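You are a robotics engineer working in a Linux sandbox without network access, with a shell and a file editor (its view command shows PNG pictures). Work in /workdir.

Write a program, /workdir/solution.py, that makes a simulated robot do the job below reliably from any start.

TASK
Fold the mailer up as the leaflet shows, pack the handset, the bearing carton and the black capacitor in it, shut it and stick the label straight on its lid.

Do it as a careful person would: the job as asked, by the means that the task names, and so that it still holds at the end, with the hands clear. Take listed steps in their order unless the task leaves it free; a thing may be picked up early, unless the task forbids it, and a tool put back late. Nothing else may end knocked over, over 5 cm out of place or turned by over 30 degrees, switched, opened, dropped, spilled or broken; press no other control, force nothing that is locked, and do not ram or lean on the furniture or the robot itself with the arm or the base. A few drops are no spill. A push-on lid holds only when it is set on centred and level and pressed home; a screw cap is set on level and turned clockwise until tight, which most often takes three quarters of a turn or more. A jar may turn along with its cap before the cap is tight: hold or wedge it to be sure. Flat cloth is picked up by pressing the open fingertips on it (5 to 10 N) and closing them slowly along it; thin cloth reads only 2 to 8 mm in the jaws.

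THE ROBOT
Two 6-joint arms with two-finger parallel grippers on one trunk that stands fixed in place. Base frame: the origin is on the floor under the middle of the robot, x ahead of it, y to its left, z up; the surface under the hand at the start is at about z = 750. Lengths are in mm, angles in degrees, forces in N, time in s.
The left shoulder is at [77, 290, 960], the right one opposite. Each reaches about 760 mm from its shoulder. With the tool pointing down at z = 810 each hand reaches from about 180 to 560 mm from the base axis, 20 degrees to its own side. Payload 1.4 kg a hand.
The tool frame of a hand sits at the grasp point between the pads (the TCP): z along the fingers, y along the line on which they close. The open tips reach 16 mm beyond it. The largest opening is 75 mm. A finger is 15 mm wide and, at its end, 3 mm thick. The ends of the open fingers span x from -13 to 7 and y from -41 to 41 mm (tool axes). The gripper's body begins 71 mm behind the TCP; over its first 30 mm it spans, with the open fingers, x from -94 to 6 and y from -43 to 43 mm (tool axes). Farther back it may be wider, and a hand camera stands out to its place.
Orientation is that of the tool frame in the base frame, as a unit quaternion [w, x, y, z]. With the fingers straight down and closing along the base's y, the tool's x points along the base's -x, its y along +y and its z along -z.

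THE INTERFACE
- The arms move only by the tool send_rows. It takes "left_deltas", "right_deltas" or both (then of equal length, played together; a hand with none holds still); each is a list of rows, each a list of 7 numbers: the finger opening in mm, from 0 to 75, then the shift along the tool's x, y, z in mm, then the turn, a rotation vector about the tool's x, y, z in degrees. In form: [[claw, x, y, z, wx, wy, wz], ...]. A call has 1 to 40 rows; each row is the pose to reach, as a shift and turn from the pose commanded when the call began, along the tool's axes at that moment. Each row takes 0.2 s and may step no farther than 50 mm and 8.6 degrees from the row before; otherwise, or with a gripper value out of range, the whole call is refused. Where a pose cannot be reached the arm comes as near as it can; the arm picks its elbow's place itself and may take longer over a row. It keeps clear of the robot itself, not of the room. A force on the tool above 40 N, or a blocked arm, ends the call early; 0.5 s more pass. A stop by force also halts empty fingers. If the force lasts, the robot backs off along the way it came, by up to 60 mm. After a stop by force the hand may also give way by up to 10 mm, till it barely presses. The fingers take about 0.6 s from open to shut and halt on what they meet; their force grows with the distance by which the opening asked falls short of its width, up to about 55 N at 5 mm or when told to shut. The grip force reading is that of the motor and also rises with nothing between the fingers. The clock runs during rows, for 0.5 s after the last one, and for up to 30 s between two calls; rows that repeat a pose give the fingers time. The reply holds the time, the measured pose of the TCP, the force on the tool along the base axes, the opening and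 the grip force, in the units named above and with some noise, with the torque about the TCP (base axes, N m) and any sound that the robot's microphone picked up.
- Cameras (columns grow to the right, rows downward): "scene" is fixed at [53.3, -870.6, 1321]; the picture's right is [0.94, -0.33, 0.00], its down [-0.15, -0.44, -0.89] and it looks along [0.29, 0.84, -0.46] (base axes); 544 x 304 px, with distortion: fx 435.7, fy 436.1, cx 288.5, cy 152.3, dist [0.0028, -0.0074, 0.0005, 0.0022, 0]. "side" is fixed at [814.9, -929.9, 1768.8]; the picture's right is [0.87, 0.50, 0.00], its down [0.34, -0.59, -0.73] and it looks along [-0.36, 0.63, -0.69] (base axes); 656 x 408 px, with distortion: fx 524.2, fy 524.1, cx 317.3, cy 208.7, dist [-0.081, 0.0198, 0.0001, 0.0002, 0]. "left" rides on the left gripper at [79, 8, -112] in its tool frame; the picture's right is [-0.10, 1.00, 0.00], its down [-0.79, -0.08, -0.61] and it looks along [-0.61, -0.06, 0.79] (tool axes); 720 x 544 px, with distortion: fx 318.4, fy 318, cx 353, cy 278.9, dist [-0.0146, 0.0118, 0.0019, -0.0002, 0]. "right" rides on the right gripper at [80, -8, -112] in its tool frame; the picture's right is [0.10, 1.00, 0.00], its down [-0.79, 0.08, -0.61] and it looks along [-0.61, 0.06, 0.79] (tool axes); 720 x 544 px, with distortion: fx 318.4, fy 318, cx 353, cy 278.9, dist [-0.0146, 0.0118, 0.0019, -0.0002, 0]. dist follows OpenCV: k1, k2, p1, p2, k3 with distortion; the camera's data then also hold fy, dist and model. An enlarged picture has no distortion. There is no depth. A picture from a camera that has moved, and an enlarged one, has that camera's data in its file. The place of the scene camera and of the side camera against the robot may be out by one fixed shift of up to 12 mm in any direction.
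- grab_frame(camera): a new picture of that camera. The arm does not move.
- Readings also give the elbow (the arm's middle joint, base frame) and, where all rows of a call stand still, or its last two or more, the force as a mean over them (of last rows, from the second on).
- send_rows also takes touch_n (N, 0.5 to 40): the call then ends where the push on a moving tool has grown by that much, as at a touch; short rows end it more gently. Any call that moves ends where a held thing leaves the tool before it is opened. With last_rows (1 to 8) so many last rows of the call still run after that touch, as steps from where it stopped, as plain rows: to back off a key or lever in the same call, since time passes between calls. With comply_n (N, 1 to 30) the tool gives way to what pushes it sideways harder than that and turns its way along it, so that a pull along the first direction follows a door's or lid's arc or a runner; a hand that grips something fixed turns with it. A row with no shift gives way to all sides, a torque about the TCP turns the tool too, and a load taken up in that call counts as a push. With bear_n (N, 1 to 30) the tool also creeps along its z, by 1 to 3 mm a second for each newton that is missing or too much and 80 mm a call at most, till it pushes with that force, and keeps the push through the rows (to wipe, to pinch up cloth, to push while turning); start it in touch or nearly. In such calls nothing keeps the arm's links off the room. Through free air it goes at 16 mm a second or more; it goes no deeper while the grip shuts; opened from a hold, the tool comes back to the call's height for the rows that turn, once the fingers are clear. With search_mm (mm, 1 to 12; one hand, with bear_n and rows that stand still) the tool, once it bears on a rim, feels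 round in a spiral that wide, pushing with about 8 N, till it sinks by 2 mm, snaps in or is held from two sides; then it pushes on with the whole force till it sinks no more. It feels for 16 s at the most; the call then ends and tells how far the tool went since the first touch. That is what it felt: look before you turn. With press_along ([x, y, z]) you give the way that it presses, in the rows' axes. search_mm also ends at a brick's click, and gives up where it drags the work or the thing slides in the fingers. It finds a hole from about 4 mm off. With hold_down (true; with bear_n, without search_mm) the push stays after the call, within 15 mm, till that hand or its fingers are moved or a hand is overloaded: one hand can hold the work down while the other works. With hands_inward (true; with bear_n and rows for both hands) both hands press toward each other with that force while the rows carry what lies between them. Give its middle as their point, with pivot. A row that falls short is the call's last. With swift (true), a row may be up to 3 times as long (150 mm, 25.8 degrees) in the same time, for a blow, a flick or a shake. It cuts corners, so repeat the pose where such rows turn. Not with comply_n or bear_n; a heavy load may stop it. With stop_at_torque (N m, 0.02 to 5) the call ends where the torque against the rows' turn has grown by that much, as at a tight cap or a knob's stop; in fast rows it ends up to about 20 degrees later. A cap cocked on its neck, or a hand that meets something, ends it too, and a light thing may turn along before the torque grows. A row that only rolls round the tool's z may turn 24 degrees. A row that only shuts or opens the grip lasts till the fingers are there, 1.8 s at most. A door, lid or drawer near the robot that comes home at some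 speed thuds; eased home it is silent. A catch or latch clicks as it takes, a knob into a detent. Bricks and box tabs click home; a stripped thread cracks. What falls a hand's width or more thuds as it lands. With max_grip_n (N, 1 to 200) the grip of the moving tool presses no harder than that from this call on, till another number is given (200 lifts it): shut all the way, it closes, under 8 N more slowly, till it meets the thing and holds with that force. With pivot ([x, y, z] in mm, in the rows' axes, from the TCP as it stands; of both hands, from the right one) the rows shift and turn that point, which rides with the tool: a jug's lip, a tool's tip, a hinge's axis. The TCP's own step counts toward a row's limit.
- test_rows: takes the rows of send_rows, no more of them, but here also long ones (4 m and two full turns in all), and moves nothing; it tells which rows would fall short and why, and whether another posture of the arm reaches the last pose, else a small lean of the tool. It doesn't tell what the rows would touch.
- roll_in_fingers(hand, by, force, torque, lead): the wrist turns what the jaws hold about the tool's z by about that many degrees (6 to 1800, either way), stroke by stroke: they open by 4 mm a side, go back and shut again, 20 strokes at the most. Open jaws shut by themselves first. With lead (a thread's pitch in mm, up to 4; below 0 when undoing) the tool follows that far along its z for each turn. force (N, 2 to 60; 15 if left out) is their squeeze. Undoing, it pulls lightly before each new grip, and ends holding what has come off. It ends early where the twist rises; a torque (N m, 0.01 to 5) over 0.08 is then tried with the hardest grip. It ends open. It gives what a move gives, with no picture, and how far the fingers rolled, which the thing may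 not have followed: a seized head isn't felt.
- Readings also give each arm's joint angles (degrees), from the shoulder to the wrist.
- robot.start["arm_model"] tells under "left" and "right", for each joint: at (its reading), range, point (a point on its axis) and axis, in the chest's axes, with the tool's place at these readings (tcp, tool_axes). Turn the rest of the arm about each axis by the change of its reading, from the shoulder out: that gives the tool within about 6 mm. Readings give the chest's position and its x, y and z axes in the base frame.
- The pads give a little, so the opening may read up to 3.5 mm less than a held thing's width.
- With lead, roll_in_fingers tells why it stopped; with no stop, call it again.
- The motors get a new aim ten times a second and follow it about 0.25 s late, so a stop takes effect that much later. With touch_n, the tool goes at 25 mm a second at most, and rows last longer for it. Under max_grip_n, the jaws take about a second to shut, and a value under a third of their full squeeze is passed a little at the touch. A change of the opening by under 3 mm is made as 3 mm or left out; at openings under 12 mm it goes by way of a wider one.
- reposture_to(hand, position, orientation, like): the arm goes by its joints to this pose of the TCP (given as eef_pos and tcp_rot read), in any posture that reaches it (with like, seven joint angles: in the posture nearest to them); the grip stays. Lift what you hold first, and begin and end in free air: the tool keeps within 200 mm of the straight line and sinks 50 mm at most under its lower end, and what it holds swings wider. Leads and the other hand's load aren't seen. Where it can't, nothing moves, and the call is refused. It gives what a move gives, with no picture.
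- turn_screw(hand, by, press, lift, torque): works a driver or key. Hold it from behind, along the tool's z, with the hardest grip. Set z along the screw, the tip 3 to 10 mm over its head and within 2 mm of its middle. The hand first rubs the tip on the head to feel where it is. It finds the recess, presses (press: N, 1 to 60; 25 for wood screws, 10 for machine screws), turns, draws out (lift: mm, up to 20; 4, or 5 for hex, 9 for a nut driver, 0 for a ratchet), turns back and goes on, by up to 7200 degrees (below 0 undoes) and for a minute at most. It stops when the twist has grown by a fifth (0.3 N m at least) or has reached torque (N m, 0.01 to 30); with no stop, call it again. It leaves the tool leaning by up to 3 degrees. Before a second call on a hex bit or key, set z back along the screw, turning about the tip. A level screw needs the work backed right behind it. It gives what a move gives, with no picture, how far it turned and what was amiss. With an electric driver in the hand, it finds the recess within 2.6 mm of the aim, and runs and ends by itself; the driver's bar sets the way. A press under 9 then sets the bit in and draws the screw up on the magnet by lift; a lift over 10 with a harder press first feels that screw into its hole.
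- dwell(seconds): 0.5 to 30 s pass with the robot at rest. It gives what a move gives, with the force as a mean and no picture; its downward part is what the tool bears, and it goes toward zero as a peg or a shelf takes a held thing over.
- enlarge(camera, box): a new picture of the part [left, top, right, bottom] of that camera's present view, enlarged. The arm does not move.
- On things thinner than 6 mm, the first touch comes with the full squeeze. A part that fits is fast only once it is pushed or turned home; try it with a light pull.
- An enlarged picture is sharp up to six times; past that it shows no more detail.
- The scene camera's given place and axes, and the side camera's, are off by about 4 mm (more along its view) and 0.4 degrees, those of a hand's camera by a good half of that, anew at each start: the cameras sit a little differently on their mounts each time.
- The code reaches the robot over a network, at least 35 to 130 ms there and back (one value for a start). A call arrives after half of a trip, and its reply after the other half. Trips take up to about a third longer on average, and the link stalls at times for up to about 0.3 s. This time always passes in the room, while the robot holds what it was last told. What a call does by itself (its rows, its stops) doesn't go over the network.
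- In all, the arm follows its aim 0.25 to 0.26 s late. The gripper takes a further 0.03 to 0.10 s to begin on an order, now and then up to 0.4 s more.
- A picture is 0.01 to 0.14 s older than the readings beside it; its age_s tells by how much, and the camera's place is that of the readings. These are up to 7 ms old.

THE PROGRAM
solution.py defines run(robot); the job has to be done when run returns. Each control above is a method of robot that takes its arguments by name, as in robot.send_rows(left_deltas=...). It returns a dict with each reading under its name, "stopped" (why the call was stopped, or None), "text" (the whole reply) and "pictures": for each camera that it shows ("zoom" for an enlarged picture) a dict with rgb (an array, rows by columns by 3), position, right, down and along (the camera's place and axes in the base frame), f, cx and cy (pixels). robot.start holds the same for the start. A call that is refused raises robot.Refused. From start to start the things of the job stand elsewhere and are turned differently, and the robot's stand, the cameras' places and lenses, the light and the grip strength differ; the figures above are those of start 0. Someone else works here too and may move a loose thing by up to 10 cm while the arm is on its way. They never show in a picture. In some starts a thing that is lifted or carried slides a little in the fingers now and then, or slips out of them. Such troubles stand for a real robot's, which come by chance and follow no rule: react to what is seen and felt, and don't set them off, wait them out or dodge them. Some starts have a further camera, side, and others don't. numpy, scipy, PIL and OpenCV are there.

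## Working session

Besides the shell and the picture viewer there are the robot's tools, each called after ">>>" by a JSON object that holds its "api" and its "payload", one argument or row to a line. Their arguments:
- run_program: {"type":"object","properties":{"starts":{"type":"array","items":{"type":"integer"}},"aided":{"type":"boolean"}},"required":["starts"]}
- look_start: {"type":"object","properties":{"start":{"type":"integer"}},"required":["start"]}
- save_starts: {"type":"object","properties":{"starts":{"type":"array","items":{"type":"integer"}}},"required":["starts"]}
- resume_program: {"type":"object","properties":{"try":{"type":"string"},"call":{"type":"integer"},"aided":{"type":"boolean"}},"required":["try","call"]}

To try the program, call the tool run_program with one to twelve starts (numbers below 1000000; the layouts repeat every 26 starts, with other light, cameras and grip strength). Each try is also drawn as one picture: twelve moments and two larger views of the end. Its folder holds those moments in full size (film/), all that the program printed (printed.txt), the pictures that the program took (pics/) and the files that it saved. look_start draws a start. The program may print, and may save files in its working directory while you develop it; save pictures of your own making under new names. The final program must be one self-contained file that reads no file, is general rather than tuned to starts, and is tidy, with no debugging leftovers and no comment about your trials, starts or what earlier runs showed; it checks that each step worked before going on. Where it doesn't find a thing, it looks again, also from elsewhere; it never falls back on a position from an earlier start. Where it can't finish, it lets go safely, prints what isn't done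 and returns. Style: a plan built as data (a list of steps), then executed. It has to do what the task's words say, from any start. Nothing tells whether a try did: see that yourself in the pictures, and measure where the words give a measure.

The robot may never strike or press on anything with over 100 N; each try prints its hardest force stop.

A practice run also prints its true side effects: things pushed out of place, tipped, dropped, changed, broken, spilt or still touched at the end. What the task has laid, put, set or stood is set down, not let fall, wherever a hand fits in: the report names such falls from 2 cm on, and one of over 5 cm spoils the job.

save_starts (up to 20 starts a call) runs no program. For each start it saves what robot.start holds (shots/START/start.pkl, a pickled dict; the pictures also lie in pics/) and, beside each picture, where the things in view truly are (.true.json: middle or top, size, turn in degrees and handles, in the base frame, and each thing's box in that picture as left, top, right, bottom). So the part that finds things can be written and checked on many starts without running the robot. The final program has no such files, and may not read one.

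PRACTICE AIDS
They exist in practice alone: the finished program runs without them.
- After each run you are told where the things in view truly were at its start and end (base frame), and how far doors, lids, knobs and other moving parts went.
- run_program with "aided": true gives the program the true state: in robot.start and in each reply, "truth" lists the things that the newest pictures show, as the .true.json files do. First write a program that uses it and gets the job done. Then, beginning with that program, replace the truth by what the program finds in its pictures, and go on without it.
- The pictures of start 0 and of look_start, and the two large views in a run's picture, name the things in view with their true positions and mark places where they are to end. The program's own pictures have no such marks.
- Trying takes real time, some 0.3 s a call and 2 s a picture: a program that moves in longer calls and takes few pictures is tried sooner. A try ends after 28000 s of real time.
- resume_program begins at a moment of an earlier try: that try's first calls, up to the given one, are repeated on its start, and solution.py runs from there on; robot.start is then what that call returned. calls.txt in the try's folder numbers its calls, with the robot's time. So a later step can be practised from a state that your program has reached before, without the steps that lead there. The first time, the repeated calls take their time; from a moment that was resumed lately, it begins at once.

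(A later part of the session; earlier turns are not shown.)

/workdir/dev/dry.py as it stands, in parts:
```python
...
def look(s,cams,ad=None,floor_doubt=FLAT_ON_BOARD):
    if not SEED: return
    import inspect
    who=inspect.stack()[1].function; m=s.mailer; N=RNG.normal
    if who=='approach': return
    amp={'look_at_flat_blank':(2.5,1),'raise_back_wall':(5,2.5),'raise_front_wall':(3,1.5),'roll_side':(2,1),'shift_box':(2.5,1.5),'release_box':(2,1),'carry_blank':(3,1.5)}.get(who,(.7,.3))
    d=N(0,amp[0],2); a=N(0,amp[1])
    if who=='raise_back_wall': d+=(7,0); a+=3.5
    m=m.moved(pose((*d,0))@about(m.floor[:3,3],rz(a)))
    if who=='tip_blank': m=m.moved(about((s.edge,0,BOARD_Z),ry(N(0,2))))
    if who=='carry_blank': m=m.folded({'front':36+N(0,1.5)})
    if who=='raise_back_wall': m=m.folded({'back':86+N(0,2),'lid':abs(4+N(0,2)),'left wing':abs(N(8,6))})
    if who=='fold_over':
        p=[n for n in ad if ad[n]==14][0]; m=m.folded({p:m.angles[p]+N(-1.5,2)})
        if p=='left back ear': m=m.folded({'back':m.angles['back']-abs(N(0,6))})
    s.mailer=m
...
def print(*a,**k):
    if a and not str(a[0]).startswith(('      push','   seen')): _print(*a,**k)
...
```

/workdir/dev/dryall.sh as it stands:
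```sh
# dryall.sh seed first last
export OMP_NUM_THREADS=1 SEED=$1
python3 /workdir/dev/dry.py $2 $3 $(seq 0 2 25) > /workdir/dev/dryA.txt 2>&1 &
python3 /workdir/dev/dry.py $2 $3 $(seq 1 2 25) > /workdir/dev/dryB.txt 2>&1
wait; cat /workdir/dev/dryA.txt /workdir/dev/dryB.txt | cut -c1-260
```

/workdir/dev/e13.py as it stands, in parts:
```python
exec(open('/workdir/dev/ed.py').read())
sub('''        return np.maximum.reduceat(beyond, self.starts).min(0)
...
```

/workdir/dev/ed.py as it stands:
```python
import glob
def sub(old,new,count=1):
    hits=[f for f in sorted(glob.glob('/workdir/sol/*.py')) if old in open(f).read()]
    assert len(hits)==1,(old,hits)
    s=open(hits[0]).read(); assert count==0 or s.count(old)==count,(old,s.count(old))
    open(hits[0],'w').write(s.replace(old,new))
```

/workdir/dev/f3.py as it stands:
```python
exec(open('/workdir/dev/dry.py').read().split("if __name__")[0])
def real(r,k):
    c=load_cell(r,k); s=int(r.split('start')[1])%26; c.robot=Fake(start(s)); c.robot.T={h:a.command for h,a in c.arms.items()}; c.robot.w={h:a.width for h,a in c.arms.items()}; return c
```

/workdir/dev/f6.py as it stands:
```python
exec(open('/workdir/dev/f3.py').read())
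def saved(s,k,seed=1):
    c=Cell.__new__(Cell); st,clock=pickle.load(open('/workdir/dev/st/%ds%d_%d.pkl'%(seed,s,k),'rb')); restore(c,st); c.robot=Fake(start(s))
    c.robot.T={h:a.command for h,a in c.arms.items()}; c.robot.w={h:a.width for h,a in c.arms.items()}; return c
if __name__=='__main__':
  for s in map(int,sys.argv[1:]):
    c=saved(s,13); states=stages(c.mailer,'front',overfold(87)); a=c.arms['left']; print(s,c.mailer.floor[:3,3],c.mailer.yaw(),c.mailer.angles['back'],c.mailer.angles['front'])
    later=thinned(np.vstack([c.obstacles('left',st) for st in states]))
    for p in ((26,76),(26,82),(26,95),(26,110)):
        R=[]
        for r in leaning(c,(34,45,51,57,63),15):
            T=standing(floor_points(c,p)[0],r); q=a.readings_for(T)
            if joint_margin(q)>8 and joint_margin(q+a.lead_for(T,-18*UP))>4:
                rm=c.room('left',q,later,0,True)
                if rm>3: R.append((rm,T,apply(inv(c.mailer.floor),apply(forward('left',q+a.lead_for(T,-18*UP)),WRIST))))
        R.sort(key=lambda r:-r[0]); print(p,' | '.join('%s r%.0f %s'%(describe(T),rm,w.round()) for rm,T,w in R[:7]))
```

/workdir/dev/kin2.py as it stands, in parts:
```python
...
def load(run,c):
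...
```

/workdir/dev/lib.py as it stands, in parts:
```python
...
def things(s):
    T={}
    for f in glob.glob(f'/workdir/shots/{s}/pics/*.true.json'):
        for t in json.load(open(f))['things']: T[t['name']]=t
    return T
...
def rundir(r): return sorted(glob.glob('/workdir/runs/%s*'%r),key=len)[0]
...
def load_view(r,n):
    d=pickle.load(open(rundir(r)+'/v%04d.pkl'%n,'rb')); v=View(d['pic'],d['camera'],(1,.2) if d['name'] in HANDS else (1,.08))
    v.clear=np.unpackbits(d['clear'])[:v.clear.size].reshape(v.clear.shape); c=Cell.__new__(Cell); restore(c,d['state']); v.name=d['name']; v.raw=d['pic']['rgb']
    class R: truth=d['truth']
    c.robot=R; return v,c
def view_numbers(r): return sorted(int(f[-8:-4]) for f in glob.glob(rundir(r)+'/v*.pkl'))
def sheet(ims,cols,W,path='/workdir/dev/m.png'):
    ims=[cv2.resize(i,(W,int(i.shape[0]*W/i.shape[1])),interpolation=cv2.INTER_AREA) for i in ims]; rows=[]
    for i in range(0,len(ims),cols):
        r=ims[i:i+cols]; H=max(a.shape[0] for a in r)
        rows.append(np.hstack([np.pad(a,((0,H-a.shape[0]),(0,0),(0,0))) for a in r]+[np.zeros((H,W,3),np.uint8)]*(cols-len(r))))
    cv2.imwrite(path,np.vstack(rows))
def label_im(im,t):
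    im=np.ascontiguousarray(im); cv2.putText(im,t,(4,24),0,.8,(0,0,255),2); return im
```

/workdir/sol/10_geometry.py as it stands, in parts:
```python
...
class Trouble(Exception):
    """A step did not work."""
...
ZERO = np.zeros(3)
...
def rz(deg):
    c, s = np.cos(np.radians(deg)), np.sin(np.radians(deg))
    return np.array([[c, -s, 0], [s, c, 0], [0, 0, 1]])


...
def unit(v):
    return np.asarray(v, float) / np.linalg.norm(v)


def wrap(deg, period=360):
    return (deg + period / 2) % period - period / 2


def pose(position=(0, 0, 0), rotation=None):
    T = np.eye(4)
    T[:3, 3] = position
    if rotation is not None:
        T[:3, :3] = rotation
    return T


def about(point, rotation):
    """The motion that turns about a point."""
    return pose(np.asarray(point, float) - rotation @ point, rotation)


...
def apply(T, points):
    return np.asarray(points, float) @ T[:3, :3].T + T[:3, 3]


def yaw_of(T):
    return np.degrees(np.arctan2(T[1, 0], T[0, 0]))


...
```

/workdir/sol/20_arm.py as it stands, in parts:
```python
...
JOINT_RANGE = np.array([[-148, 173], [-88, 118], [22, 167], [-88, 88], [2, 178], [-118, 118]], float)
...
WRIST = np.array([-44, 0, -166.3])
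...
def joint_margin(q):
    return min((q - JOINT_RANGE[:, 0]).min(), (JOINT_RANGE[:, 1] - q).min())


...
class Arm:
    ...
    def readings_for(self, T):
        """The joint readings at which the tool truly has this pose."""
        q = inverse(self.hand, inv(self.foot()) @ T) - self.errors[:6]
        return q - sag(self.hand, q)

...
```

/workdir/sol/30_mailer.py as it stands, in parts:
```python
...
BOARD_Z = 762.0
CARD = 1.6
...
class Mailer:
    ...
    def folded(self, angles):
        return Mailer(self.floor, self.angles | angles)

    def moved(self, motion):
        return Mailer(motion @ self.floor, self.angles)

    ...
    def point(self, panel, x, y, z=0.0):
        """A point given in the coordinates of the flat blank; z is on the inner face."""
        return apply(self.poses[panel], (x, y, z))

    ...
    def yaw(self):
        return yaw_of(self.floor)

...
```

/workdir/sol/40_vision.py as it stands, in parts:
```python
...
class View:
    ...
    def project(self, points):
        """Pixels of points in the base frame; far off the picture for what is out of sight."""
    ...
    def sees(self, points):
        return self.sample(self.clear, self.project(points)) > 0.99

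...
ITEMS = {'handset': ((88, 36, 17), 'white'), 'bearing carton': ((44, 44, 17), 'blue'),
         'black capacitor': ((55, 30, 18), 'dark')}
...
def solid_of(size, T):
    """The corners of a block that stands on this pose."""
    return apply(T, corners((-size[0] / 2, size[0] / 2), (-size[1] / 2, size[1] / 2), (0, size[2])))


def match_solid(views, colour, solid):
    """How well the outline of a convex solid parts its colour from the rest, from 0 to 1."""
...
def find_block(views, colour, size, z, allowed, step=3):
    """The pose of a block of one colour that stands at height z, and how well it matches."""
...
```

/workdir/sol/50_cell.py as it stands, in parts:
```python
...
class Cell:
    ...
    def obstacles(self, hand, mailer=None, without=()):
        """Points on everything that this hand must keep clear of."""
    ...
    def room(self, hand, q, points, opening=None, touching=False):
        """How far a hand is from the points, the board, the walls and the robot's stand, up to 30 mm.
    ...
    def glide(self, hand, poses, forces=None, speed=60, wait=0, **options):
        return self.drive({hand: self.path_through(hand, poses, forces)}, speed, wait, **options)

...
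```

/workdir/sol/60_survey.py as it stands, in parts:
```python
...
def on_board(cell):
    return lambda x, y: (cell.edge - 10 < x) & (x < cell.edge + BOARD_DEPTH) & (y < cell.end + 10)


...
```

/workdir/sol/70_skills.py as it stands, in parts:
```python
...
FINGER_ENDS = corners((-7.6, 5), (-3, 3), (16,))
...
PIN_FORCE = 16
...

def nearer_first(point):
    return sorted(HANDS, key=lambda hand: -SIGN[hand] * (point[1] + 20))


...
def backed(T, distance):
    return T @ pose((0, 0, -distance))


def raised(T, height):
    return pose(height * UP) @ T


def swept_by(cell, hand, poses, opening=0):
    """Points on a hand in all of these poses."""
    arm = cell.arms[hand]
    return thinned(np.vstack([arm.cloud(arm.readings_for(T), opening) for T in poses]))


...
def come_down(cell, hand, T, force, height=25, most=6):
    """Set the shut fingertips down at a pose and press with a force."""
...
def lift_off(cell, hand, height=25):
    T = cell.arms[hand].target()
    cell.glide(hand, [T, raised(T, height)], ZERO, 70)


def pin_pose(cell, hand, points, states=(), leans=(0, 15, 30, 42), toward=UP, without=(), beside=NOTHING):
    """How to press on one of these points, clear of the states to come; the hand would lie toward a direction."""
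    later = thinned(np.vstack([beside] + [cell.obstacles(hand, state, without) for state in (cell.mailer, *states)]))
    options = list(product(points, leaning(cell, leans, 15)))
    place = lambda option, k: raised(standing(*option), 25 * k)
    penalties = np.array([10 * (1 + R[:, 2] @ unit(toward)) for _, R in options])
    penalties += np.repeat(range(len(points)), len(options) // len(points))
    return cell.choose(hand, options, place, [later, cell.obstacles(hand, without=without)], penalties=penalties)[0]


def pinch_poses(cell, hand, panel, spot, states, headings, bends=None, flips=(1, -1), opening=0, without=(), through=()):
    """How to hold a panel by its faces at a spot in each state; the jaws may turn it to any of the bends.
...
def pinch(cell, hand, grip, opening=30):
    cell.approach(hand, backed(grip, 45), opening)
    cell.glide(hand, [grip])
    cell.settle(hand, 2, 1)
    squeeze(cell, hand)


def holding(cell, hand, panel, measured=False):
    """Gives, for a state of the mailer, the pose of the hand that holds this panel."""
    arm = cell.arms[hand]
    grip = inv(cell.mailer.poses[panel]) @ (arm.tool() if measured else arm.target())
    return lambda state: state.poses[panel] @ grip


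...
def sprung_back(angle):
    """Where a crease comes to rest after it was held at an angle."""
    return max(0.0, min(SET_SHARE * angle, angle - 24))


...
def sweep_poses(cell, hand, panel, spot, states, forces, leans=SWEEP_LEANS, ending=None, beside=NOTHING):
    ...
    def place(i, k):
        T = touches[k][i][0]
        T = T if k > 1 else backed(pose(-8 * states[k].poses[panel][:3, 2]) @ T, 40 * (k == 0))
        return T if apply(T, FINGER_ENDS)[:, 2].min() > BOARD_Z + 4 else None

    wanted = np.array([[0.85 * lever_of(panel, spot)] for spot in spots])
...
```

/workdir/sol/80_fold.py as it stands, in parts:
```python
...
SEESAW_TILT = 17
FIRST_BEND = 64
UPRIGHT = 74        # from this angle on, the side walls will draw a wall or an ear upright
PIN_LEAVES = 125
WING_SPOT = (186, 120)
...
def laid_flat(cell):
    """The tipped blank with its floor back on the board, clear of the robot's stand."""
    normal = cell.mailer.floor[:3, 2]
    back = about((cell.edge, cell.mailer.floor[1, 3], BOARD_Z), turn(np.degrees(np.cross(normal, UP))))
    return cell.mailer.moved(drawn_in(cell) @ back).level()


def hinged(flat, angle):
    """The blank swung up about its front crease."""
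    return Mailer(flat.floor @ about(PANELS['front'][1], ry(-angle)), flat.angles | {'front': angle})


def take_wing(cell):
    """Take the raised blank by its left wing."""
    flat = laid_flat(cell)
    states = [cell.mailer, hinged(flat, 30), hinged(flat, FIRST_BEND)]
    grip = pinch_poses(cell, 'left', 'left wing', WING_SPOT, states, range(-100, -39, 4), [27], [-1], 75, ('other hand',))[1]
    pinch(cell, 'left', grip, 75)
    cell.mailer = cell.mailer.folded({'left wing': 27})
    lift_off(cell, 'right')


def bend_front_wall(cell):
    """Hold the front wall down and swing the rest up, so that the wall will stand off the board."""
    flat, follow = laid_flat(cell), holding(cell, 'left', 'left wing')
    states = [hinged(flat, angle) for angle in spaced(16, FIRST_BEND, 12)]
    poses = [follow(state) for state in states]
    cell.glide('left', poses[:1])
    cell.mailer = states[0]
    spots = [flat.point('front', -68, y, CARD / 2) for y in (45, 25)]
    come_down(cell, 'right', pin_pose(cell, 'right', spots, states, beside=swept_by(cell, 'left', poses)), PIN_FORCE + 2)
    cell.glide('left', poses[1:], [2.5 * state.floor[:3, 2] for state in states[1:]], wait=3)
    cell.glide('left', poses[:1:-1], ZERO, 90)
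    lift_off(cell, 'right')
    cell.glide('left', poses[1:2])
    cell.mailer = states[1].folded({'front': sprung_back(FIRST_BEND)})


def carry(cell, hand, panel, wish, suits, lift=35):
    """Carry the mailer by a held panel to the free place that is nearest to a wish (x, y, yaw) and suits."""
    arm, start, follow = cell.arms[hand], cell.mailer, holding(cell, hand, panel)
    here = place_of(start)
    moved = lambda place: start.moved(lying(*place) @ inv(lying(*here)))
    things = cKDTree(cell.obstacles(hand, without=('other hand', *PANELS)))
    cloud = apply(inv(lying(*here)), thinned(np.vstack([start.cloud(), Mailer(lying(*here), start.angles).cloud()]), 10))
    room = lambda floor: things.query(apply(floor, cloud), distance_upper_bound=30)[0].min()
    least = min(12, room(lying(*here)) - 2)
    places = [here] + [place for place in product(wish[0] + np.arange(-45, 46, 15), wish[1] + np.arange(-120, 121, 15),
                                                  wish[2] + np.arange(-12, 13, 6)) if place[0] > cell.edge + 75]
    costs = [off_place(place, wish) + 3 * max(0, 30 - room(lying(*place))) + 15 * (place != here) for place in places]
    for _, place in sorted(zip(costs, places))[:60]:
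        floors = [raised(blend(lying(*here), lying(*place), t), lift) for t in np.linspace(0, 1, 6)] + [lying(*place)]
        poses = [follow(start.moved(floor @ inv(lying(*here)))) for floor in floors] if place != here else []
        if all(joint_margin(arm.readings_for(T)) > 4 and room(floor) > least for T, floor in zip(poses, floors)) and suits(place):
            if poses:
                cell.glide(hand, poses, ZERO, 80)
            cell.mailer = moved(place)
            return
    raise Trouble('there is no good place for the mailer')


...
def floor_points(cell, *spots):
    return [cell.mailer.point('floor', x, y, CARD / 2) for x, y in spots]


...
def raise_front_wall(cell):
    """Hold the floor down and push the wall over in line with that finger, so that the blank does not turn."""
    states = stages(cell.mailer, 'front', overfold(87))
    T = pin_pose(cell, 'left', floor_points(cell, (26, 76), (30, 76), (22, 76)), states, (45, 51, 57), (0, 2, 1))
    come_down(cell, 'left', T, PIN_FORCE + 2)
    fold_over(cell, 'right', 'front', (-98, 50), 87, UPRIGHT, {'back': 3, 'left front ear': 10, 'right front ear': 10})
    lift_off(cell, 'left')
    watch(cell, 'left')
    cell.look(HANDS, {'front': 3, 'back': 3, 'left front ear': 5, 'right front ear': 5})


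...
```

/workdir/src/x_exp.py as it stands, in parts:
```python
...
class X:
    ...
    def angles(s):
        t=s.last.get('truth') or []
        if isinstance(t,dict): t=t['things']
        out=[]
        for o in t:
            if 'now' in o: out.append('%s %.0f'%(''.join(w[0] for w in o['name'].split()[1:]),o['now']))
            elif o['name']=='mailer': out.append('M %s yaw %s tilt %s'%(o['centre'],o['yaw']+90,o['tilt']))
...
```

```bash
cd /workdir && cat > dev/e14.py <<'E'
exec(open('/workdir/dev/ed.py').read())
sub("penalties = np.array([10 * (1 + R[:, 2] @ unit(toward)) for _, R in options])","penalties = np.array([20 * (1 - unit(R @ WRIST) @ unit(toward)) for _, R in options])")
sub("the hand would lie toward a direction","the wrist would lie toward a direction")
sub("floor_points(cell, (26, 76), (30, 76), (22, 76)), states, (45, 51, 57), (0, 2, 1))","floor_points(cell, (26, 93), (22, 93)), states, (34, 42, 51), (0.2, 1, 0))")
sub("'front', (-98, 50), 87,","'front', (-98, 62), 87,")
sub("Hold the floor down and push the wall over","Hold the blank down and push the wall over")
E
python3 dev/e14.py
cat > dev/f7.py <<'E'
exec(open('/workdir/dev/f6.py').read().split("if __name__")[0])
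VERBOSE=True
k0,k1=map(int,sys.argv[1:3])
for s in map(int,sys.argv[3:]):
    print('--',s); dry(s,k0,k1)
E
export SEED=1 OMP_NUM_THREADS=1; (python3 dev/f7.py 13 13 2 6 12 22 > dev/d0.txt & python3 dev/f7.py 13 13 9 15 17 0 > dev/d1.txt; wait); cat dev/d0.txt dev/d1.txt | cut -c1-300; python3 dev/f7.py 7 7 24 | cut -c1-300
```

```text
-- 2
   13 raise_front_wall
     l h-54 l51 s90 r9 m39 | h-54 l51 s90 r14 m39
      scene 0 allowed 189 reach 70 room 19 ['h36 l30 s60 r19 m65', 'h66 l45 s30 r18 m39', 'h66 l30 s30 r18 m59', 'h36 l45 s60 r18 m47']
      scene 1 allowed 28 reach 12 room 3 ['h6 l45 s90 r8 m45', 'h36 l57 s60 r5 m44', 'h36 l45 s90 r3 m50', 'h-24 l45 s90 r-15 m11']
      scene 2 allowed 90 reach 36 room 10 ['h66 l57 s90 r18 m25', 'h66 l45 s90 r17 m24', 'h36 l30 s90 r14 m55', 'h36 l45 s60 r13 m54']
      scene 3 allowed 289 reach 113 room 49 ['h96 l30 s60 r28 m20', 'h36 l30 s-90 r28 m11', 'h66 l30 s90 r26 m23', 'h96 l45 s60 r26 m22']
      scene 4 allowed 395 reach 148 room 102 ['h66 l15 s-90 r30 m44', 'h96 l15 s-150 r30 m16', 'h66 l15 s-120 r29 m14', 'h66 l30 s-90 r28 m44']
      scene 5 allowed 479 reach 162 room 113 ['h66 l15 s-90 r26 m46', 'h36 l15 s-60 r26 m44', 'h96 l15 s-150 r26 m18', 'h66 l30 s-90 r25 m46']
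      scene 6 allowed 537 reach 163 room 96 ['h36 l15 s-30 r24 m38', 'h66 l45 s-90 r23 m45', 'h66 l30 s-90 r23 m47', 'h66 l57 s90 r23 m21']
      scene 7 allowed 560 reach 156 room 75 ['h66 l57 s90 r23 m20', 'h66 l45 s0 r22 m64', 'h66 l45 s90 r22 m18', 'h66 l45 s-90 r22 m46']
      scene 8 allowed 572 reach 142 room 52 ['h66 l57 s90 r24 m19', 'h66 l45 s0 r22 m66', 'h66 l45 s90 r21 m18', 'h66 l30 s30 r21 m61']
2 FAILED 13 raise_front_wall the right hand has no room for its work ['raise_front_wall', 'fold_over', 'sweep', 'sweep_poses', 'choose', 'choose'] [432.8  54.7] 6
-- 6
   13 raise_front_wall
     l h-58 l51 s90 r9 m46 | h-58 l51 s90 r13 m46
     r h32 l57 s60 r2 m40 | h32 l57 s60 r7 m47 | h32 l57 s60 r14 m47 | h32 l57 s60 r18 m48 | h32 l57 s60 r19 m50 | h62 l30 s30 r17 m69 | h62 l30 s30 r18 m66 | h62 l30 s30 r20 m63 | h62 l30 s30 r21 m61
6 ok t169 cpu 5 refusals 0 [436.2  52.5 762.8] 1
-- 12
   13 raise_front_wall
     l h-57 l51 s90 r9 m47 | h-57 l51 s90 r12 m47
      scene 0 allowed 172 reach 76 room 24 ['h33 l45 s60 r21 m25', 'h33 l30 s60 r19 m41', 'h3 l30 s90 r18 m57', 'h63 l30 s30 r18 m38']
      scene 1 allowed 4 reach 2 room 0 ['h3 l57 s90 r-12 m39', 'h33 l57 s90 r-14 m22']
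      scene 2 allowed 52 reach 23 room 7 ['h63 l57 s90 r16 m14', 'h33 l45 s90 r15 m29', 'h33 l57 s60 r14 m23', 'h33 l45 s60 r13 m31']
      scene 3 allowed 268 reach 125 room 47 ['h63 l30 s90 r26 m16', 'h33 l30 s-90 r26 m19', 'h63 l45 s90 r24 m16', 'h93 l30 s60 r24 m12']
      scene 4 allowed 375 reach 179 room 100 ['h63 l15 s-120 r28 m23', 'h63 l30 s-90 r28 m43', 'h33 l30 s-60 r26 m43', 'h33 l15 s-90 r26 m21']
      scene 5 allowed 470 reach 209 room 116 ['h33 l15 s-60 r27 m52', 'h63 l30 s-90 r26 m50', 'h63 l15 s-120 r25 m25', 'h3 l15 s-30 r24 m50']
      scene 6 allowed 536 reach 219 room 99 ['h63 l45 s-90 r23 m41', 'h33 l30 s-30 r23 m57', 'h63 l57 s90 r23 m15', 'h63 l45 s90 r22 m12']
      scene 7 allowed 560 reach 210 room 69 ['h63 l57 s90 r23 m14', 'h63 l45 s0 r22 m47', 'h63 l45 s90 r22 m11', 'h63 l57 s-60 r22 m38']
      scene 8 allowed 572 reach 210 room 47 ['h63 l57 s90 r23 m13', 'h63 l45 s0 r22 m49', 'h63 l30 s30 r21 m62', 'h33 l45 s0 r20 m46']
12 FAILED 13 raise_front_wall the right hand has no room for its work ['raise_front_wall', 'fold_over', 'sweep', 'sweep_poses', 'choose', 'choose'] [440.2 -55.7] 3
-- 22
   13 raise_front_wall
     l h-60 l51 s90 r9 m52 | h-60 l51 s90 r13 m51
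     r h30 l57 s60 r19 m32 | h30 l57 s60 r13 m39 | h30 l57 s60 r17 m40 | h30 l57 s60 r18 m41 | h30 l57 s60 r19 m42 | h60 l30 s30 r17 m70 | h60 l30 s30 r18 m70 | h60 l30 s30 r20 m69 | h60 l30 s30 r21 m67
22 ok t190 cpu 5 refusals 0 [457.8  -1.5 762.8] 2
-- 9
   13 raise_front_wall
     l h-57 l51 s90 r9 m44 | h-57 l51 s90 r15 m44
      scene 0 allowed 165 reach 70 room 17 ['h33 l30 s60 r20 m54', 'h33 l45 s60 r19 m37', 'h3 l30 s90 r18 m59', 'h63 l30 s30 r17 m48']
      scene 1 allowed 2 reach 1 room 0 ['h3 l57 s90 r-14 m35']
      scene 2 allowed 45 reach 21 room 4 ['h33 l45 s60 r13 m43', 'h33 l45 s90 r13 m41', 'h33 l57 s60 r10 m35', 'h3 l45 s90 r4 m46']
      scene 3 allowed 261 reach 109 room 44 ['h63 l30 s90 r27 m21', 'h33 l30 s-90 r25 m14', 'h63 l45 s90 r24 m21', 'h93 l30 s60 r23 m18']
      scene 4 allowed 372 reach 161 room 99 ['h63 l15 s-120 r28 m18', 'h63 l30 s-90 r28 m47', 'h33 l15 s-90 r26 m16', 'h93 l30 s60 r25 m16']
      scene 5 allowed 470 reach 184 room 118 ['h33 l15 s-60 r27 m47', 'h63 l30 s-90 r26 m49', 'h63 l15 s-120 r25 m20', 'h3 l15 s-30 r24 m45']
      scene 6 allowed 536 reach 191 room 95 ['h63 l45 s-90 r23 m47', 'h33 l30 s-30 r23 m67', 'h63 l57 s90 r23 m19', 'h63 l45 s90 r22 m17']
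      scene 7 allowed 560 reach 190 room 72 ['h63 l57 s90 r23 m18', 'h63 l45 s0 r22 m54', 'h63 l45 s90 r22 m16', 'h63 l57 s-60 r22 m43']
      scene 8 allowed 572 reach 184 room 48 ['h63 l57 s90 r23 m17', 'h63 l45 s0 r22 m56', 'h63 l30 s30 r21 m72', 'h33 l45 s0 r20 m56']
9 FAILED 13 raise_front_wall the right hand has no room for its work ['raise_front_wall', 'fold_over', 'sweep', 'sweep_poses', 'choose', 'choose'] [436.6  -4.3] 3
-- 15
   13 raise_front_wall
     l h-59 l51 s90 r9 m47 | h-59 l51 s90 r13 m46
     r h31 l57 s60 r4 m28 | h31 l57 s60 r8 m35 | h31 l57 s60 r16 m35 | h31 l57 s60 r18 m36 | h31 l57 s60 r19 m38 | h61 l30 s30 r17 m64 | h61 l30 s30 r18 m67 | h61 l30 s30 r20 m70 | h61 l30 s30 r21 m71
15 ok t169 cpu 5 refusals 0 [436.7 -12.7 762.8] 0
-- 17
   13 raise_front_wall
     l h-57 l51 s90 r9 m43 | h-57 l51 s90 r12 m43
     r h33 l45 s60 r21 m36 | h33 l45 s60 r10 m42 | h33 l45 s60 r14 m42 | h33 l45 s60 r15 m44 | h63 l30 s30 r16 m61 | h63 l30 s30 r17 m64 | h63 l30 s30 r18 m67 | h63 l30 s30 r20 m69 | h63 l30 s30 r21 m71
17 ok t234 cpu 5 refusals 0 [443.4  -6.2 762.8] 3
-- 0
   13 raise_front_wall
     l h-54 l51 s90 r10 m43 | h-54 l51 s90 r16 m43
     r h6 l45 s90 r4 m45 | h6 l45 s90 r8 m46 | h6 l45 s90 r1 m47 | h36 l45 s60 r15 m31 | h66 l30 s30 r16 m49 | h66 l30 s30 r17 m53 | h66 l30 s30 r18 m55 | h66 l30 s30 r20 m58 | h66 l30 s30 r21 m60
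0 ok t172 cpu 6 refusals 0 [434.5 -49.6 762.8] 8
-- 24
   7 take_wing
      scene 0 allowed 16 reach 8 room 8 ['h-70 l69 s63 r22 m26', 'h-66 l71 s62 r21 m28', 'h-63 l73 s61 r20 m30', 'h-59 l75 s60 r20 m33']
      scene 1 allowed 16 reach 8 room 6 ['h-70 l69 s63 r15 m18', 'h-66 l71 s62 r12 m31', 'h-63 l73 s61 r10 m34', 'h-59 l75 s60 r9 m36']
      scene 2 allowed 16 reach 8 room 6 ['h-70 l69 s63 r15 m18', 'h-66 l71 s62 r12 m31', 'h-63 l73 s61 r10 m34', 'h-59 l75 s60 r9 m36']
      scene 3 allowed 16 reach 11 room 9 ['h-78 l73 s54 r25 m18', 'h-74 l75 s53 r22 m22', 'h-71 l77 s52 r18 m23', 'h-68 l80 s52 r15 m25']
      scene 4 allowed 16 reach 8 room 8 ['h-79 l73 s24 r29 m20', 'h-81 l69 s25 r29 m22', 'h-77 l77 s24 r29 m18', 'h-75 l80 s23 r28 m17']
24 FAILED 7 take_wing the left hand has no room for its work ['take_wing', 'pinch_poses', 'choose', 'choose'] [449.4  13.7] -11
```

```bash
cd /workdir && cat > dev/f8.py <<'E'
exec(open('/workdir/dev/f6.py').read().split("if __name__")[0])
for s in map(int,sys.argv[1:]):
    c=saved(s,7); a=c.arms['left']; flat=laid_flat(c); print('--',s,c.edge,flat.floor[:2,3],flat.yaw())
    H=range(-100,-39,6); print(' '*16,' '.join('%7d'%h for h in H))
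    def row(tag,st):
        out=[]; pts=c.obstacles('left',st,('other hand','left wing'))
        for h in H:
            T=st.folded({'left wing':27}).poses['left wing']@pose((*WING_SPOT,0),rz(h)@[[0,0,1],[-1,0,0],[0,-1,0]]); q=a.readings_for(T)
            m=np.minimum(q-JOINT_RANGE[:,0],JOINT_RANGE[:,1]-q); out.append('%3.0f/%d%2s'%(m.min(),m.argmin()+1,'' if m.min()<3 else '%2.0f'%max(-9,c.room('left',q,pts,5,True))))
        print('%-16s'%tag,' '.join(out))
    row('tipped',c.mailer)
    for dy in (0,10,20):
        f=flat.moved(about(flat.floor[:3,3],rz(dy)))
        for ang in (28,64,76): row('dyaw %d bend %d'%(dy,ang),hinged(f,ang))
E
OMP_NUM_THREADS=1 python3 dev/f8.py 24 3 1 2
```

```text
-- 24 351.79614179353786 [453.3  13.7] -10.890290928531583
                    -100     -94     -88     -82     -76     -70     -64     -58     -52     -46     -40
tipped            -8/3    -8/3    -8/3    -8/3    -8/3     7/318  31/312  35/510  39/5 5  44/5 0  36/4-3
dyaw 0 bend 28    -8/3    -8/3    -8/3    -8/3    22/522  24/518  28/512  32/510  32/4 5  22/4 0  13/4-3
dyaw 0 bend 64    22/529  19/529  17/528  17/526  19/522   7/418  -8/4   -20/4   -29/4   -36/4   -42/4  
dyaw 0 bend 76    20/529  17/529  15/528  16/526  -1/4   -20/4   -33/4   -43/4   -51/4   -56/4   -61/4  
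dyaw 10 bend 28   -8/3    -8/3    24/328  26/526  28/522  32/518  36/512  34/410  23/4 5  14/4 0   6/4-3
dyaw 10 bend 64   28/529  27/529  26/528  27/526  23/422   7/418  -7/4   -19/4   -29/4   -38/4   -45/4  
dyaw 10 bend 76   29/529  28/529  27/528  23/426   4/422 -14/4   -28/4   -40/4   -49/4   -57/4   -63/4  
dyaw 20 bend 28   23/329  29/529  30/528  32/526  36/522  40/518  36/412  25/410  15/4 5   7/4 0  -1/4  
dyaw 20 bend 64   37/529  37/529  37/528  32/326  21/422   6/418  -8/4   -20/4   -31/4   -41/4   -48/4  
dyaw 20 bend 76   35/329  29/329  23/328  18/326   6/422 -11/4   -26/4   -39/4   -50/4   -59/4   -66/4  
-- 3 198.60367849766135 [347.8 -42. ] -14.328828302644434
                    -100     -94     -88     -82     -76     -70     -64     -58     -52     -46     -40
tipped             3/329  28/529  28/528  29/526  31/522  34/518  37/512  42/510  33/4 5  22/4 0  13/4-3
dyaw 0 bend 28    -9/3    23/529  23/528  23/526  25/522  28/518  32/512  30/410  19/4 5   9/4 0   1/4  
dyaw 0 bend 64    25/529  23/529  22/528  23/526  21/422   2/4   -13/4   -26/4   -36/4   -45/4   -52/4  
dyaw 0 bend 76    25/529  23/529  22/528  20/326  -1/4   -21/4   -36/4   -49/4   -58/4   -66/4   -71/4  
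dyaw 10 bend 28   26/529  26/529  27/528  29/526  32/522  36/518  33/412  21/410  11/4 5   2/4    -6/4  
dyaw 10 bend 64   33/529  32/529  30/328  24/326  19/322   3/4   -13/4   -26/4   -38/4   -48/4   -56/4  
dyaw 10 bend 76   28/329  21/329  15/328  10/326   5/422 -15/4   -33/4   -47/4   -59/4   -68/4   -75/4  
dyaw 20 bend 28   29/529  30/529  33/528  36/526  40/522  35/418  24/412  13/410   3/4 5  -6/4   -14/4  
dyaw 20 bend 64   33/329  26/329  20/328  14/326  10/322   3/418 -13/4   -28/4   -42/4   -53/4   -62/4  
dyaw 20 bend 76   20/329  14/329   8/328   3/3    -1/3   -10/4   -31/4   -49/4   -63/4   -73/4   -80/4  
-- 1 250.37545303598495 [348.1 -41.2] -14.86789285118235
                    -100     -94     -88     -82     -76     -70     -64     -58     -52     -46     -40
tipped            -8/3    -8/3     9/328  30/526  32/522  34/518  38/512  42/510  42/4 5  31/4 0  22/4-3
dyaw 0 bend 28    -8/3    25/529  25/528  26/526  27/522  30/518  34/512  28/410  17/4 5   7/4 0  -1/4  
dyaw 0 bend 64    27/529  25/529  24/528  25/526  19/422   1/4   -15/4   -28/4   -38/4   -47/4   -54/4  
dyaw 0 bend 76    27/529  25/529  24/328  19/326  -3/4   -22/4   -38/4   -51/4   -60/4   -67/4   -73/4  
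dyaw 10 bend 28   28/529  28/529  29/528  31/526  34/522  38/518  31/412  20/410   9/4 5   0/4    -8/4  
dyaw 10 bend 64   35/529  35/529  29/328  23/326  18/422   1/4   -14/4   -28/4   -40/4   -50/4   -58/4  
dyaw 10 bend 76   27/329  20/329  14/328   9/326   3/422 -17/4   -34/4   -49/4   -61/4   -70/4   -77/4  
dyaw 20 bend 28   32/529  33/529  35/528  38/526  42/522  34/418  22/412  11/410   2/4    -7/4   -16/4  
dyaw 20 bend 64   32/329  25/329  19/328  13/326   9/322   2/4   -15/4   -30/4   -44/4   -55/4   -64/4  
dyaw 20 bend 76   19/329  13/329   7/328   2/3    -2/3   -12/4   -33/4   -51/4   -65/4   -75/4   -82/4  
-- 2 302.4680176981929 [399.1  60.1] -13.581748527794904
                    -100     -94     -88     -82     -76     -70     -64     -58     -52     -46     -40
tipped           -10/4    -8/3    -8/3    -8/3    24/522  25/518  27/512  30/510  33/5 5  37/4 0  26/4-3
dyaw 0 bend 28    -9/4    -8/3    -8/3    18/526  17/522  19/518  21/512  25/510  24/4 5  13/4 0   3/4-3
dyaw 0 bend 64    18/529  14/529  10/528   8/526   9/522 -10/4   -27/4   -38/4   -46/4   -52/4   -57/4  
dyaw 0 bend 76    14/529   9/529   5/528   5/526 -30/4   -48/4   -58/4   -65/4   -70/4   -74/4   -77/4  
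dyaw 10 bend 28   -8/3    19/329  22/528  21/526  22/522  25/518  28/512  29/410  16/4 5   6/4 0  -3/4  
dyaw 10 bend 64   22/529  19/529  17/528  17/526  18/422  -4/4   -21/4   -34/4   -44/4   -52/4   -59/4  
dyaw 10 bend 76   20/529  17/529  15/528  15/526 -10/4   -32/4   -48/4   -59/4   -68/4   -74/4   -79/4  
dyaw 20 bend 28   26/529  25/529  25/528  26/526  28/522  32/518  32/412  20/410   9/4 5  -1/4   -10/4  
dyaw 20 bend 64   29/529  27/529  26/528  23/326  18/422  -1/4   -18/4   -33/4   -45/4   -55/4   -63/4  
dyaw 20 bend 76   28/329  21/329  14/328   9/326  -1/4   -23/4   -41/4   -57/4   -68/4   -77/4   -83/4  
```

```bash
cd /workdir && cat > dev/e15.py <<'E'
exec(open('/workdir/dev/ed.py').read())
sub('''def nearer_first(point):''','''def first_way(plan, options):
    """The plan for the first of these options that has one."""
    for option in options[:-1]:
        with suppress(Trouble):
            return plan(option)
    return plan(options[-1])


def nearer_first(point):''')
sub('''        T = T if k > 1 else backed(pose(-8 * states[k].poses[panel][:3, 2]) @ T, 40 * (k == 0))
        return T if apply(T, FINGER_ENDS)[:, 2].min() > BOARD_Z + 4 else None
''','''        height = lambda T: apply(T, FINGER_ENDS)[:, 2].min() - BOARD_Z
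        if k > 1:
            return T if height(T) > 4 else None
        T = pose(-8 * states[k].poses[panel][:3, 2]) @ T
        return backed(raised(T, max(0, 3 - height(T))), 40 * (k == 0))
''')
s=open('/workdir/sol/80_fold.py').read()
a,b=s.index('def take_wing(cell)'),s.index('def carry(cell')
s=s[:a]+'''def take_wing(cell):
    """Take the raised blank by its left wing, with a grip that can swing it far up."""
    flat = laid_flat(cell)
    plan = lambda bend: pinch_poses(cell, 'left', 'left wing', WING_SPOT, [cell.mailer, hinged(flat, 28), hinged(flat, bend)],
                                    range(-100, -39, 3), [27], [-1], 75, ('other hand',))
    pinch(cell, 'left', first_way(plan, FRONT_BENDS)[1], 75)
    cell.mailer = cell.mailer.folded({'left wing': 27})
    lift_off(cell, 'right')


def bend_front_wall(cell):
    """Hold the front wall down and swing the rest up, so that the wall will stand off the board."""
    flat, follow = laid_flat(cell), holding(cell, 'left', 'left wing')
    cell.mailer = hinged(flat, 16)
    cell.glide('left', [follow(cell.mailer)])

    def plan(bend):
        states = [hinged(flat, angle) for angle in np.linspace(16, bend, 5)]
        poses = [follow(state) for state in states]
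        if joint_margin(cell.arms['left'].readings_for(poses[-1])) < 2:
            raise Trouble('the left hand cannot swing the blank up')
        spots = [flat.point('front', -70, y, CARD / 2) for y in (45, 25)]
        return states, poses, pin_pose(cell, 'right', spots, states, beside=swept_by(cell, 'left', poses))

    states, poses, pin = first_way(plan, FRONT_BENDS)
    come_down(cell, 'right', pin, PIN_FORCE + 2)
    cell.glide('left', poses[1:], [2.7 * state.floor[:3, 2] for state in states[1:]], wait=3)
    cell.glide('left', poses[:1:-1], ZERO, 90)
    lift_off(cell, 'right')
    cell.glide('left', poses[1:2])
    cell.mailer = states[1].folded({'front': sprung_back(states[-1].angles['front']) - 2})


'''+s[b:]
open('/workdir/sol/80_fold.py','w').write(s)
sub("FIRST_BEND = 64\n","FRONT_BENDS = (70, 64, 58, 52)\nFIRST_BEND = 64\n")
sub("'front', (-98, 62), 87,","'front', [(-107, 62), (-98, 62)], 87,")
E
python3 dev/e15.py; sed -i "s/m=m.folded({'front':36+N(0,1.5)})/m=m.folded({'front':m.angles['front']+N(-2,2.5)})/" dev/dry.py; bash dev/dryall.sh 1 7 14 | grep -v aside
```

```text
0 ok t175 cpu 23 refusals 0 [432.7 -43.5 762.8] 5
2 ok t199 cpu 18 refusals 0 [434.5  49.3 762.8] -5
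4 ok t178 cpu 20 refusals 0 [443.8  12.  762.8] 1
6 ok t178 cpu 18 refusals 0 [438.1  56.7 762.8] 10
8 ok t221 cpu 18 refusals 0 [448.5   1.6 762.8] 6
10 ok t244 cpu 19 refusals 0 [445.3 -53.6 762.8] 0
12 ok t252 cpu 20 refusals 0 [448.4 -61.3 762.8] 5
14 ok t206 cpu 19 refusals 0 [429.7  -5.5 762.8] 3
16 ok t198 cpu 20 refusals 0 [438.4  -8.5 762.8] 2
18 ok t196 cpu 19 refusals 0 [436.9   0.7 762.8] 0
20 ok t199 cpu 20 refusals 0 [435.3 -69.3 762.8] 3
22 ok t200 cpu 17 refusals 0 [457.   -5.8 762.8] 4
24 ok t185 cpu 17 refusals 0 [453.3   1.3 762.8] 8
1 ok t198 cpu 21 refusals 0 [432.1  -8.3 762.8] 3
3 ok t186 cpu 21 refusals 0 [442.3   1.2 762.8] 7
5 ok t202 cpu 22 refusals 0 [432.2 -45.2 762.8] 3
7 ok t204 cpu 22 refusals 0 [434.7 -43.3 762.8] 5
9 ok t183 cpu 17 refusals 0 [442.6 -12.8 762.8] 1
11 ok t195 cpu 17 refusals 0 [450.1  36.1 762.8] 4
13 ok t221 cpu 20 refusals 0 [440.8 -10.1 762.8] 6
15 ok t184 cpu 20 refusals 0 [442.4 -23.2 762.8] 5
17 ok t252 cpu 19 refusals 0 [436.5   0.9 762.8] 1
19 ok t206 cpu 19 refusals 0 [435.3 -40.4 762.8] 4
21 ok t204 cpu 19 refusals 0 [439.8   6.1 762.8] 3
23 ok t221 cpu 19 refusals 0 [433.7   1.8 762.8] 5
25 ok t203 cpu 17 refusals 0 [446.5  -6.  762.8] 10
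```

```bash
cd /workdir && (nohup bash dev/dryall.sh 1 15 56 > dev/dry_rest.txt 2>&1 &) ; sed -n '/^class View/,/^def match_outlines/p' sol/40_vision.py; sed -n '/^def find_board_edge/,$p' sol/40_vision.py
```

```text
class View:
    """A picture, its camera, and which pixels show card, board, white, blue and black."""

    def __init__(self, picture, camera=None, doubt=(1.0, 0.2)):
        self.camera = camera_pose(picture) if camera is None else camera
        self.doubt = doubt
        self.focal = np.array([picture['f'], picture.get('fy', picture['f'])])
        self.centre = np.array([picture['cx'], picture['cy']])
        self.lens = picture.get('dist', np.zeros(5))
        self.rgb = cv2.GaussianBlur(picture['rgb'].astype(np.float32), (0, 0), 0.7)
        self.size = np.array(self.rgb.shape[1::-1])
        self.clear = np.ones(self.rgb.shape[:2], np.uint8)
        logs = np.log(self.rgb + 4)
        tint = logs[..., :2] - logs[..., 1:]
        bright = self.rgb[..., 1]
        green = (tint[..., 0] < -0.18) & (abs(tint[..., 1] - BOARD_TINT[1]) < 0.17) & (bright > 50)
        level = 108.0
        if green.mean() > 0.02:
            tint -= np.median(tint[green], axis=0) - BOARD_TINT
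            level = np.median(bright[green])
        a, b = tint[..., 0], tint[..., 1]
        brown = (a + b > 0.22) & (a > 0)
        self.card = brown & (bright > 0.4 * level)
        self.board = (a < -0.15) & (abs(b - BOARD_TINT[1]) < 0.2) & (bright > 0.35 * level)
        self.white = (abs(a) < 0.13) & (abs(a + b) < 0.2) & (bright > 1.35 * level)
        self.blue = b < -0.2
        self.thing = ~self.board & ~(brown & (bright > 0.22 * level))
        self.dark = (bright < 0.8 * level) & self.thing & ~self.blue

    def project(self, points):
        """Pixels of points in the base frame; far off the picture for what is out of sight."""
        local = apply(inv(self.camera), points)
        x, y = (local[..., :2] / np.maximum(local[..., 2:], 5)).clip(-2, 2).T
        k1, k2, p1, p2 = self.lens[:4]
        r2 = x * x + y * y
        radial = 1 + k1 * r2 + k2 * r2 * r2
        bent = np.array([x * radial + 2 * p1 * x * y + p2 * (r2 + 2 * x * x),
                         y * radial + p1 * (r2 + 2 * y * y) + 2 * p2 * x * y]).T
        return bent * self.focal + self.centre

    def sample(self, image, pixels):
        return map_coordinates(image, [pixels[..., 1], pixels[..., 0]], order=1, output=np.float32)

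    def sees(self, points):
        return self.sample(self.clear, self.project(points)) > 0.99

    def hide(self, solids):
        """Leave out what these convex solids cover."""
        for solid in solids:
            if apply(inv(self.camera), solid)[:, 2].min() > 12:
                hull = cv2.convexHull(self.project(solid).round().astype(np.int32))
                cv2.fillConvexPoly(self.clear, hull, 0)
                cv2.polylines(self.clear, [hull], True, 0, 5)

    def plan(self, image, z, step):
        """An image laid onto a level plane; rows run along x and columns along y."""
        xs, ys = np.arange(*MAP_X, step), np.arange(*MAP_Y, step)
        grid = np.stack([*np.meshgrid(xs, ys, indexing='ij'), np.full((len(xs), len(ys)), z)], -1)
        pixels = self.project(grid.reshape(-1, 3)).reshape(len(xs), len(ys), 2).astype(np.float32)
        return cv2.remap(image.astype(np.float32) * self.clear, pixels, None, cv2.INTER_LINEAR)


def match_outlines(evidence, step, outlines, yaws, rim):
def find_board_edge(views, y):
    """The x of the board's near edge around y."""
    found = []
    for view in views:
        board, clear = view.plan(view.board, BOARD_Z, 1.5), view.plan(view.clear & ~view.card, BOARD_Z, 1.5)
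        columns = slice(int((y - 300 - MAP_Y[0]) / 1.5), int((y + 300 - MAP_Y[0]) / 1.5))
        board, clear = board[:, columns], clear[:, columns]
        rise = cv2.filter2D(board, -1, np.r_[-np.ones(6), 0, np.ones(6)][:, None]) / 6
        rise *= cv2.erode(clear, np.ones((13, 1))) > 0.99
        rise *= np.cumsum(board, axis=0) < 8
        found += [row for row, value in zip(rise.argmax(0), rise.max(0)) if value > 0.8]
    return MAP_X[0] + 1.5 * (np.median(found) + 0.5) if len(found) > 40 else None
```

```bash
cd /workdir && cat > dev/f5.py <<'E'
# regression: item finding on the survey views of earlier runs
exec(open('/workdir/dev/lib.py').read())
for d in sorted(glob.glob('/workdir/runs/%s_start*'%sys.argv[1])):
    r=os.path.basename(d)
    if not os.path.exists(d+'/ck02.pkl'): continue
    n0=pickle.load(open(d+'/ck02.pkl','rb'))['n']; n1=pickle.load(open(d+'/ck03.pkl','rb'))['n'] if os.path.exists(d+'/ck03.pkl') else 70
    V=[load_view(r,n) for n in view_numbers(r) if n0<n<=n1]; c=V[-1][1]; T=things(int(r.split('start')[1])%26); W=c.to_world
    c.edge=c.edge or 242; out=[]; t=time.time()
    L=[v for v,_ in V if v.name=='left'][:5]
    for vs in ([L[:2]] if len(L)<3 else [L[:2],L]):
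      for n,(size,col) in ITEMS.items():
        P,m=find_block(vs,col,size,BOARD_Z,on_board(c))[:2]; true=apply(W,T[n]['centre'])
        seen=sum(int(v.sees(true[None])[0]) for v in vs)
        out.append('%s(%d) -'%(n[:4],seen) if P is None else '%s(%d) %.2f/%.2f %.0f %.0f'%(n[:4],seen,m,match_solid(vs,col,solid_of(size,P)),np.linalg.norm(P[:2,3]-true[:2]),wrap(yaw_of(P)-T[n]['yaw'],90)))
      out.append('|')
    print(r,*out,flush=True)
E
OMP_NUM_THREADS=1 python3 dev/f5.py '07[67]'
```

```text
076_start12 hand(2) 0.66/0.63 4 -1 bear(1) 0.52/0.63 3 -1 blac(1) 0.57/0.11 4 1 | hand(4) 0.63/0.57 1 0 bear(3) 0.46/0.62 2 -1 blac(2) 0.47/0.23 4 1 |
076_start2 hand(2) 0.75/0.70 4 0 bear(2) 0.77/0.57 2 0 blac(2) - | hand(5) 0.66/0.55 2 0 bear(4) 0.74/0.63 2 -0 blac(5) 0.51/0.29 3 0 |
076_start22 hand(2) 0.81/0.46 1 -0 bear(2) 0.78/0.70 1 -0 blac(2) 0.73/0.51 4 -0 |
076_start3 hand(2) 0.67/0.61 1 -0 bear(1) - blac(2) 0.50/0.52 5 -1 | hand(3) 0.69/0.61 1 -0 bear(1) 0.72/0.51 0 1 blac(3) 0.51/0.46 3 -0 |
077_start0 hand(1) 0.83/0.48 1 0 bear(2) 0.75/0.85 1 -0 blac(2) 0.55/0.44 2 2 |
077_start1 hand(2) 0.76/0.50 1 -1 bear(2) 0.52/0.70 3 -1 blac(2) 0.75/0.59 3 1 |
077_start11 hand(2) 0.62/0.52 2 -2 bear(2) 0.66/0.82 2 -1 blac(2) 0.77/0.50 3 -1 |
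077_start12 hand(2) 0.64/0.63 2 0 bear(1) 0.44/0.22 7 -2 blac(1) 0.46/0.15 5 7 | hand(4) 0.64/0.57 1 0 bear(3) 0.43/0.58 1 -2 blac(2) 0.44/0.21 3 2 |
077_start17 hand(2) 0.84/0.52 0 -2 bear(1) 0.58/0.56 2 -0 blac(0) 0.38/0.38 304 1 | hand(3) 0.83/0.54 1 -0 bear(2) 0.53/0.61 1 -1 blac(1) - |
077_start2 hand(2) 0.78/0.71 4 0 bear(2) - blac(2) 0.39/0.39 454 23 | hand(5) 0.67/0.55 2 0 bear(4) 0.79/0.67 2 -1 blac(5) 0.52/0.30 3 -0 |
077_start20 hand(2) 0.79/0.40 1 -0 bear(2) 0.69/0.40 3 -2 blac(1) 0.40/0.33 3 0 | hand(5) 0.75/0.44 0 -0 bear(4) 0.66/0.57 1 -1 blac(2) 0.36/0.21 3 -0 |
077_start22 hand(2) 0.80/0.44 2 -1 bear(2) 0.75/0.67 2 -1 blac(2) 0.72/0.51 5 -1 |
077_start23 hand(2) 0.76/0.67 1 -1 bear(1) 0.67/0.72 2 -3 blac(2) 0.66/0.51 1 -1 |
077_start3 hand(2) 0.66/0.65 2 -0 bear(1) 0.82/0.50 0 0 blac(2) 0.51/0.49 3 -0 | hand(3) 0.73/0.63 1 -0 bear(1) 0.76/0.55 1 0 blac(3) 0.53/0.49 3 -2 |
077_start5 hand(1) 0.58/0.67 1 -1 bear(1) 0.70/0.49 0 0 blac(2) 0.75/0.51 1 -0 |
077_start7 hand(2) 0.55/0.39 1 -4 bear(2) 0.80/0.85 2 1 blac(1) 0.62/0.62 3 -0 |
```

```bash
cd /workdir && cat > dev/f9.py <<'E'
exec(open('/workdir/dev/lib.py').read())
ims=[]
for r,ks in (('077_start2',(0,1,2)),('077_start20',(0,1,2)),('077_start17',(0,1,2))):
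    d=rundir(r); n0=pickle.load(open(d+'/ck02.pkl','rb'))['n']
    V=[load_view(r,n) for n in view_numbers(r) if n0<n<=n0+40]; L=[(v,c) for v,c in V if v.name=='left']; T=things(int(r.split('start')[1]))
    for k in ks:
        v,c=L[k]; im=(v.raw[:,:,::-1]*(0.6+0.4*v.clear[...,None])).astype(np.uint8).copy()
        for n in ITEMS:
            u=v.project(apply(c.to_world,T[n]['centre'])[None])[0]; cv2.circle(im,(int(u[0]),int(u[1])),45,(0,0,255),1)
        ims.append(label_im(im,'%s %d'%(r,k)))
sheet(ims,3,620)
E
OMP_NUM_THREADS=1 python3 dev/f9.py
```

```text
(no output)
```

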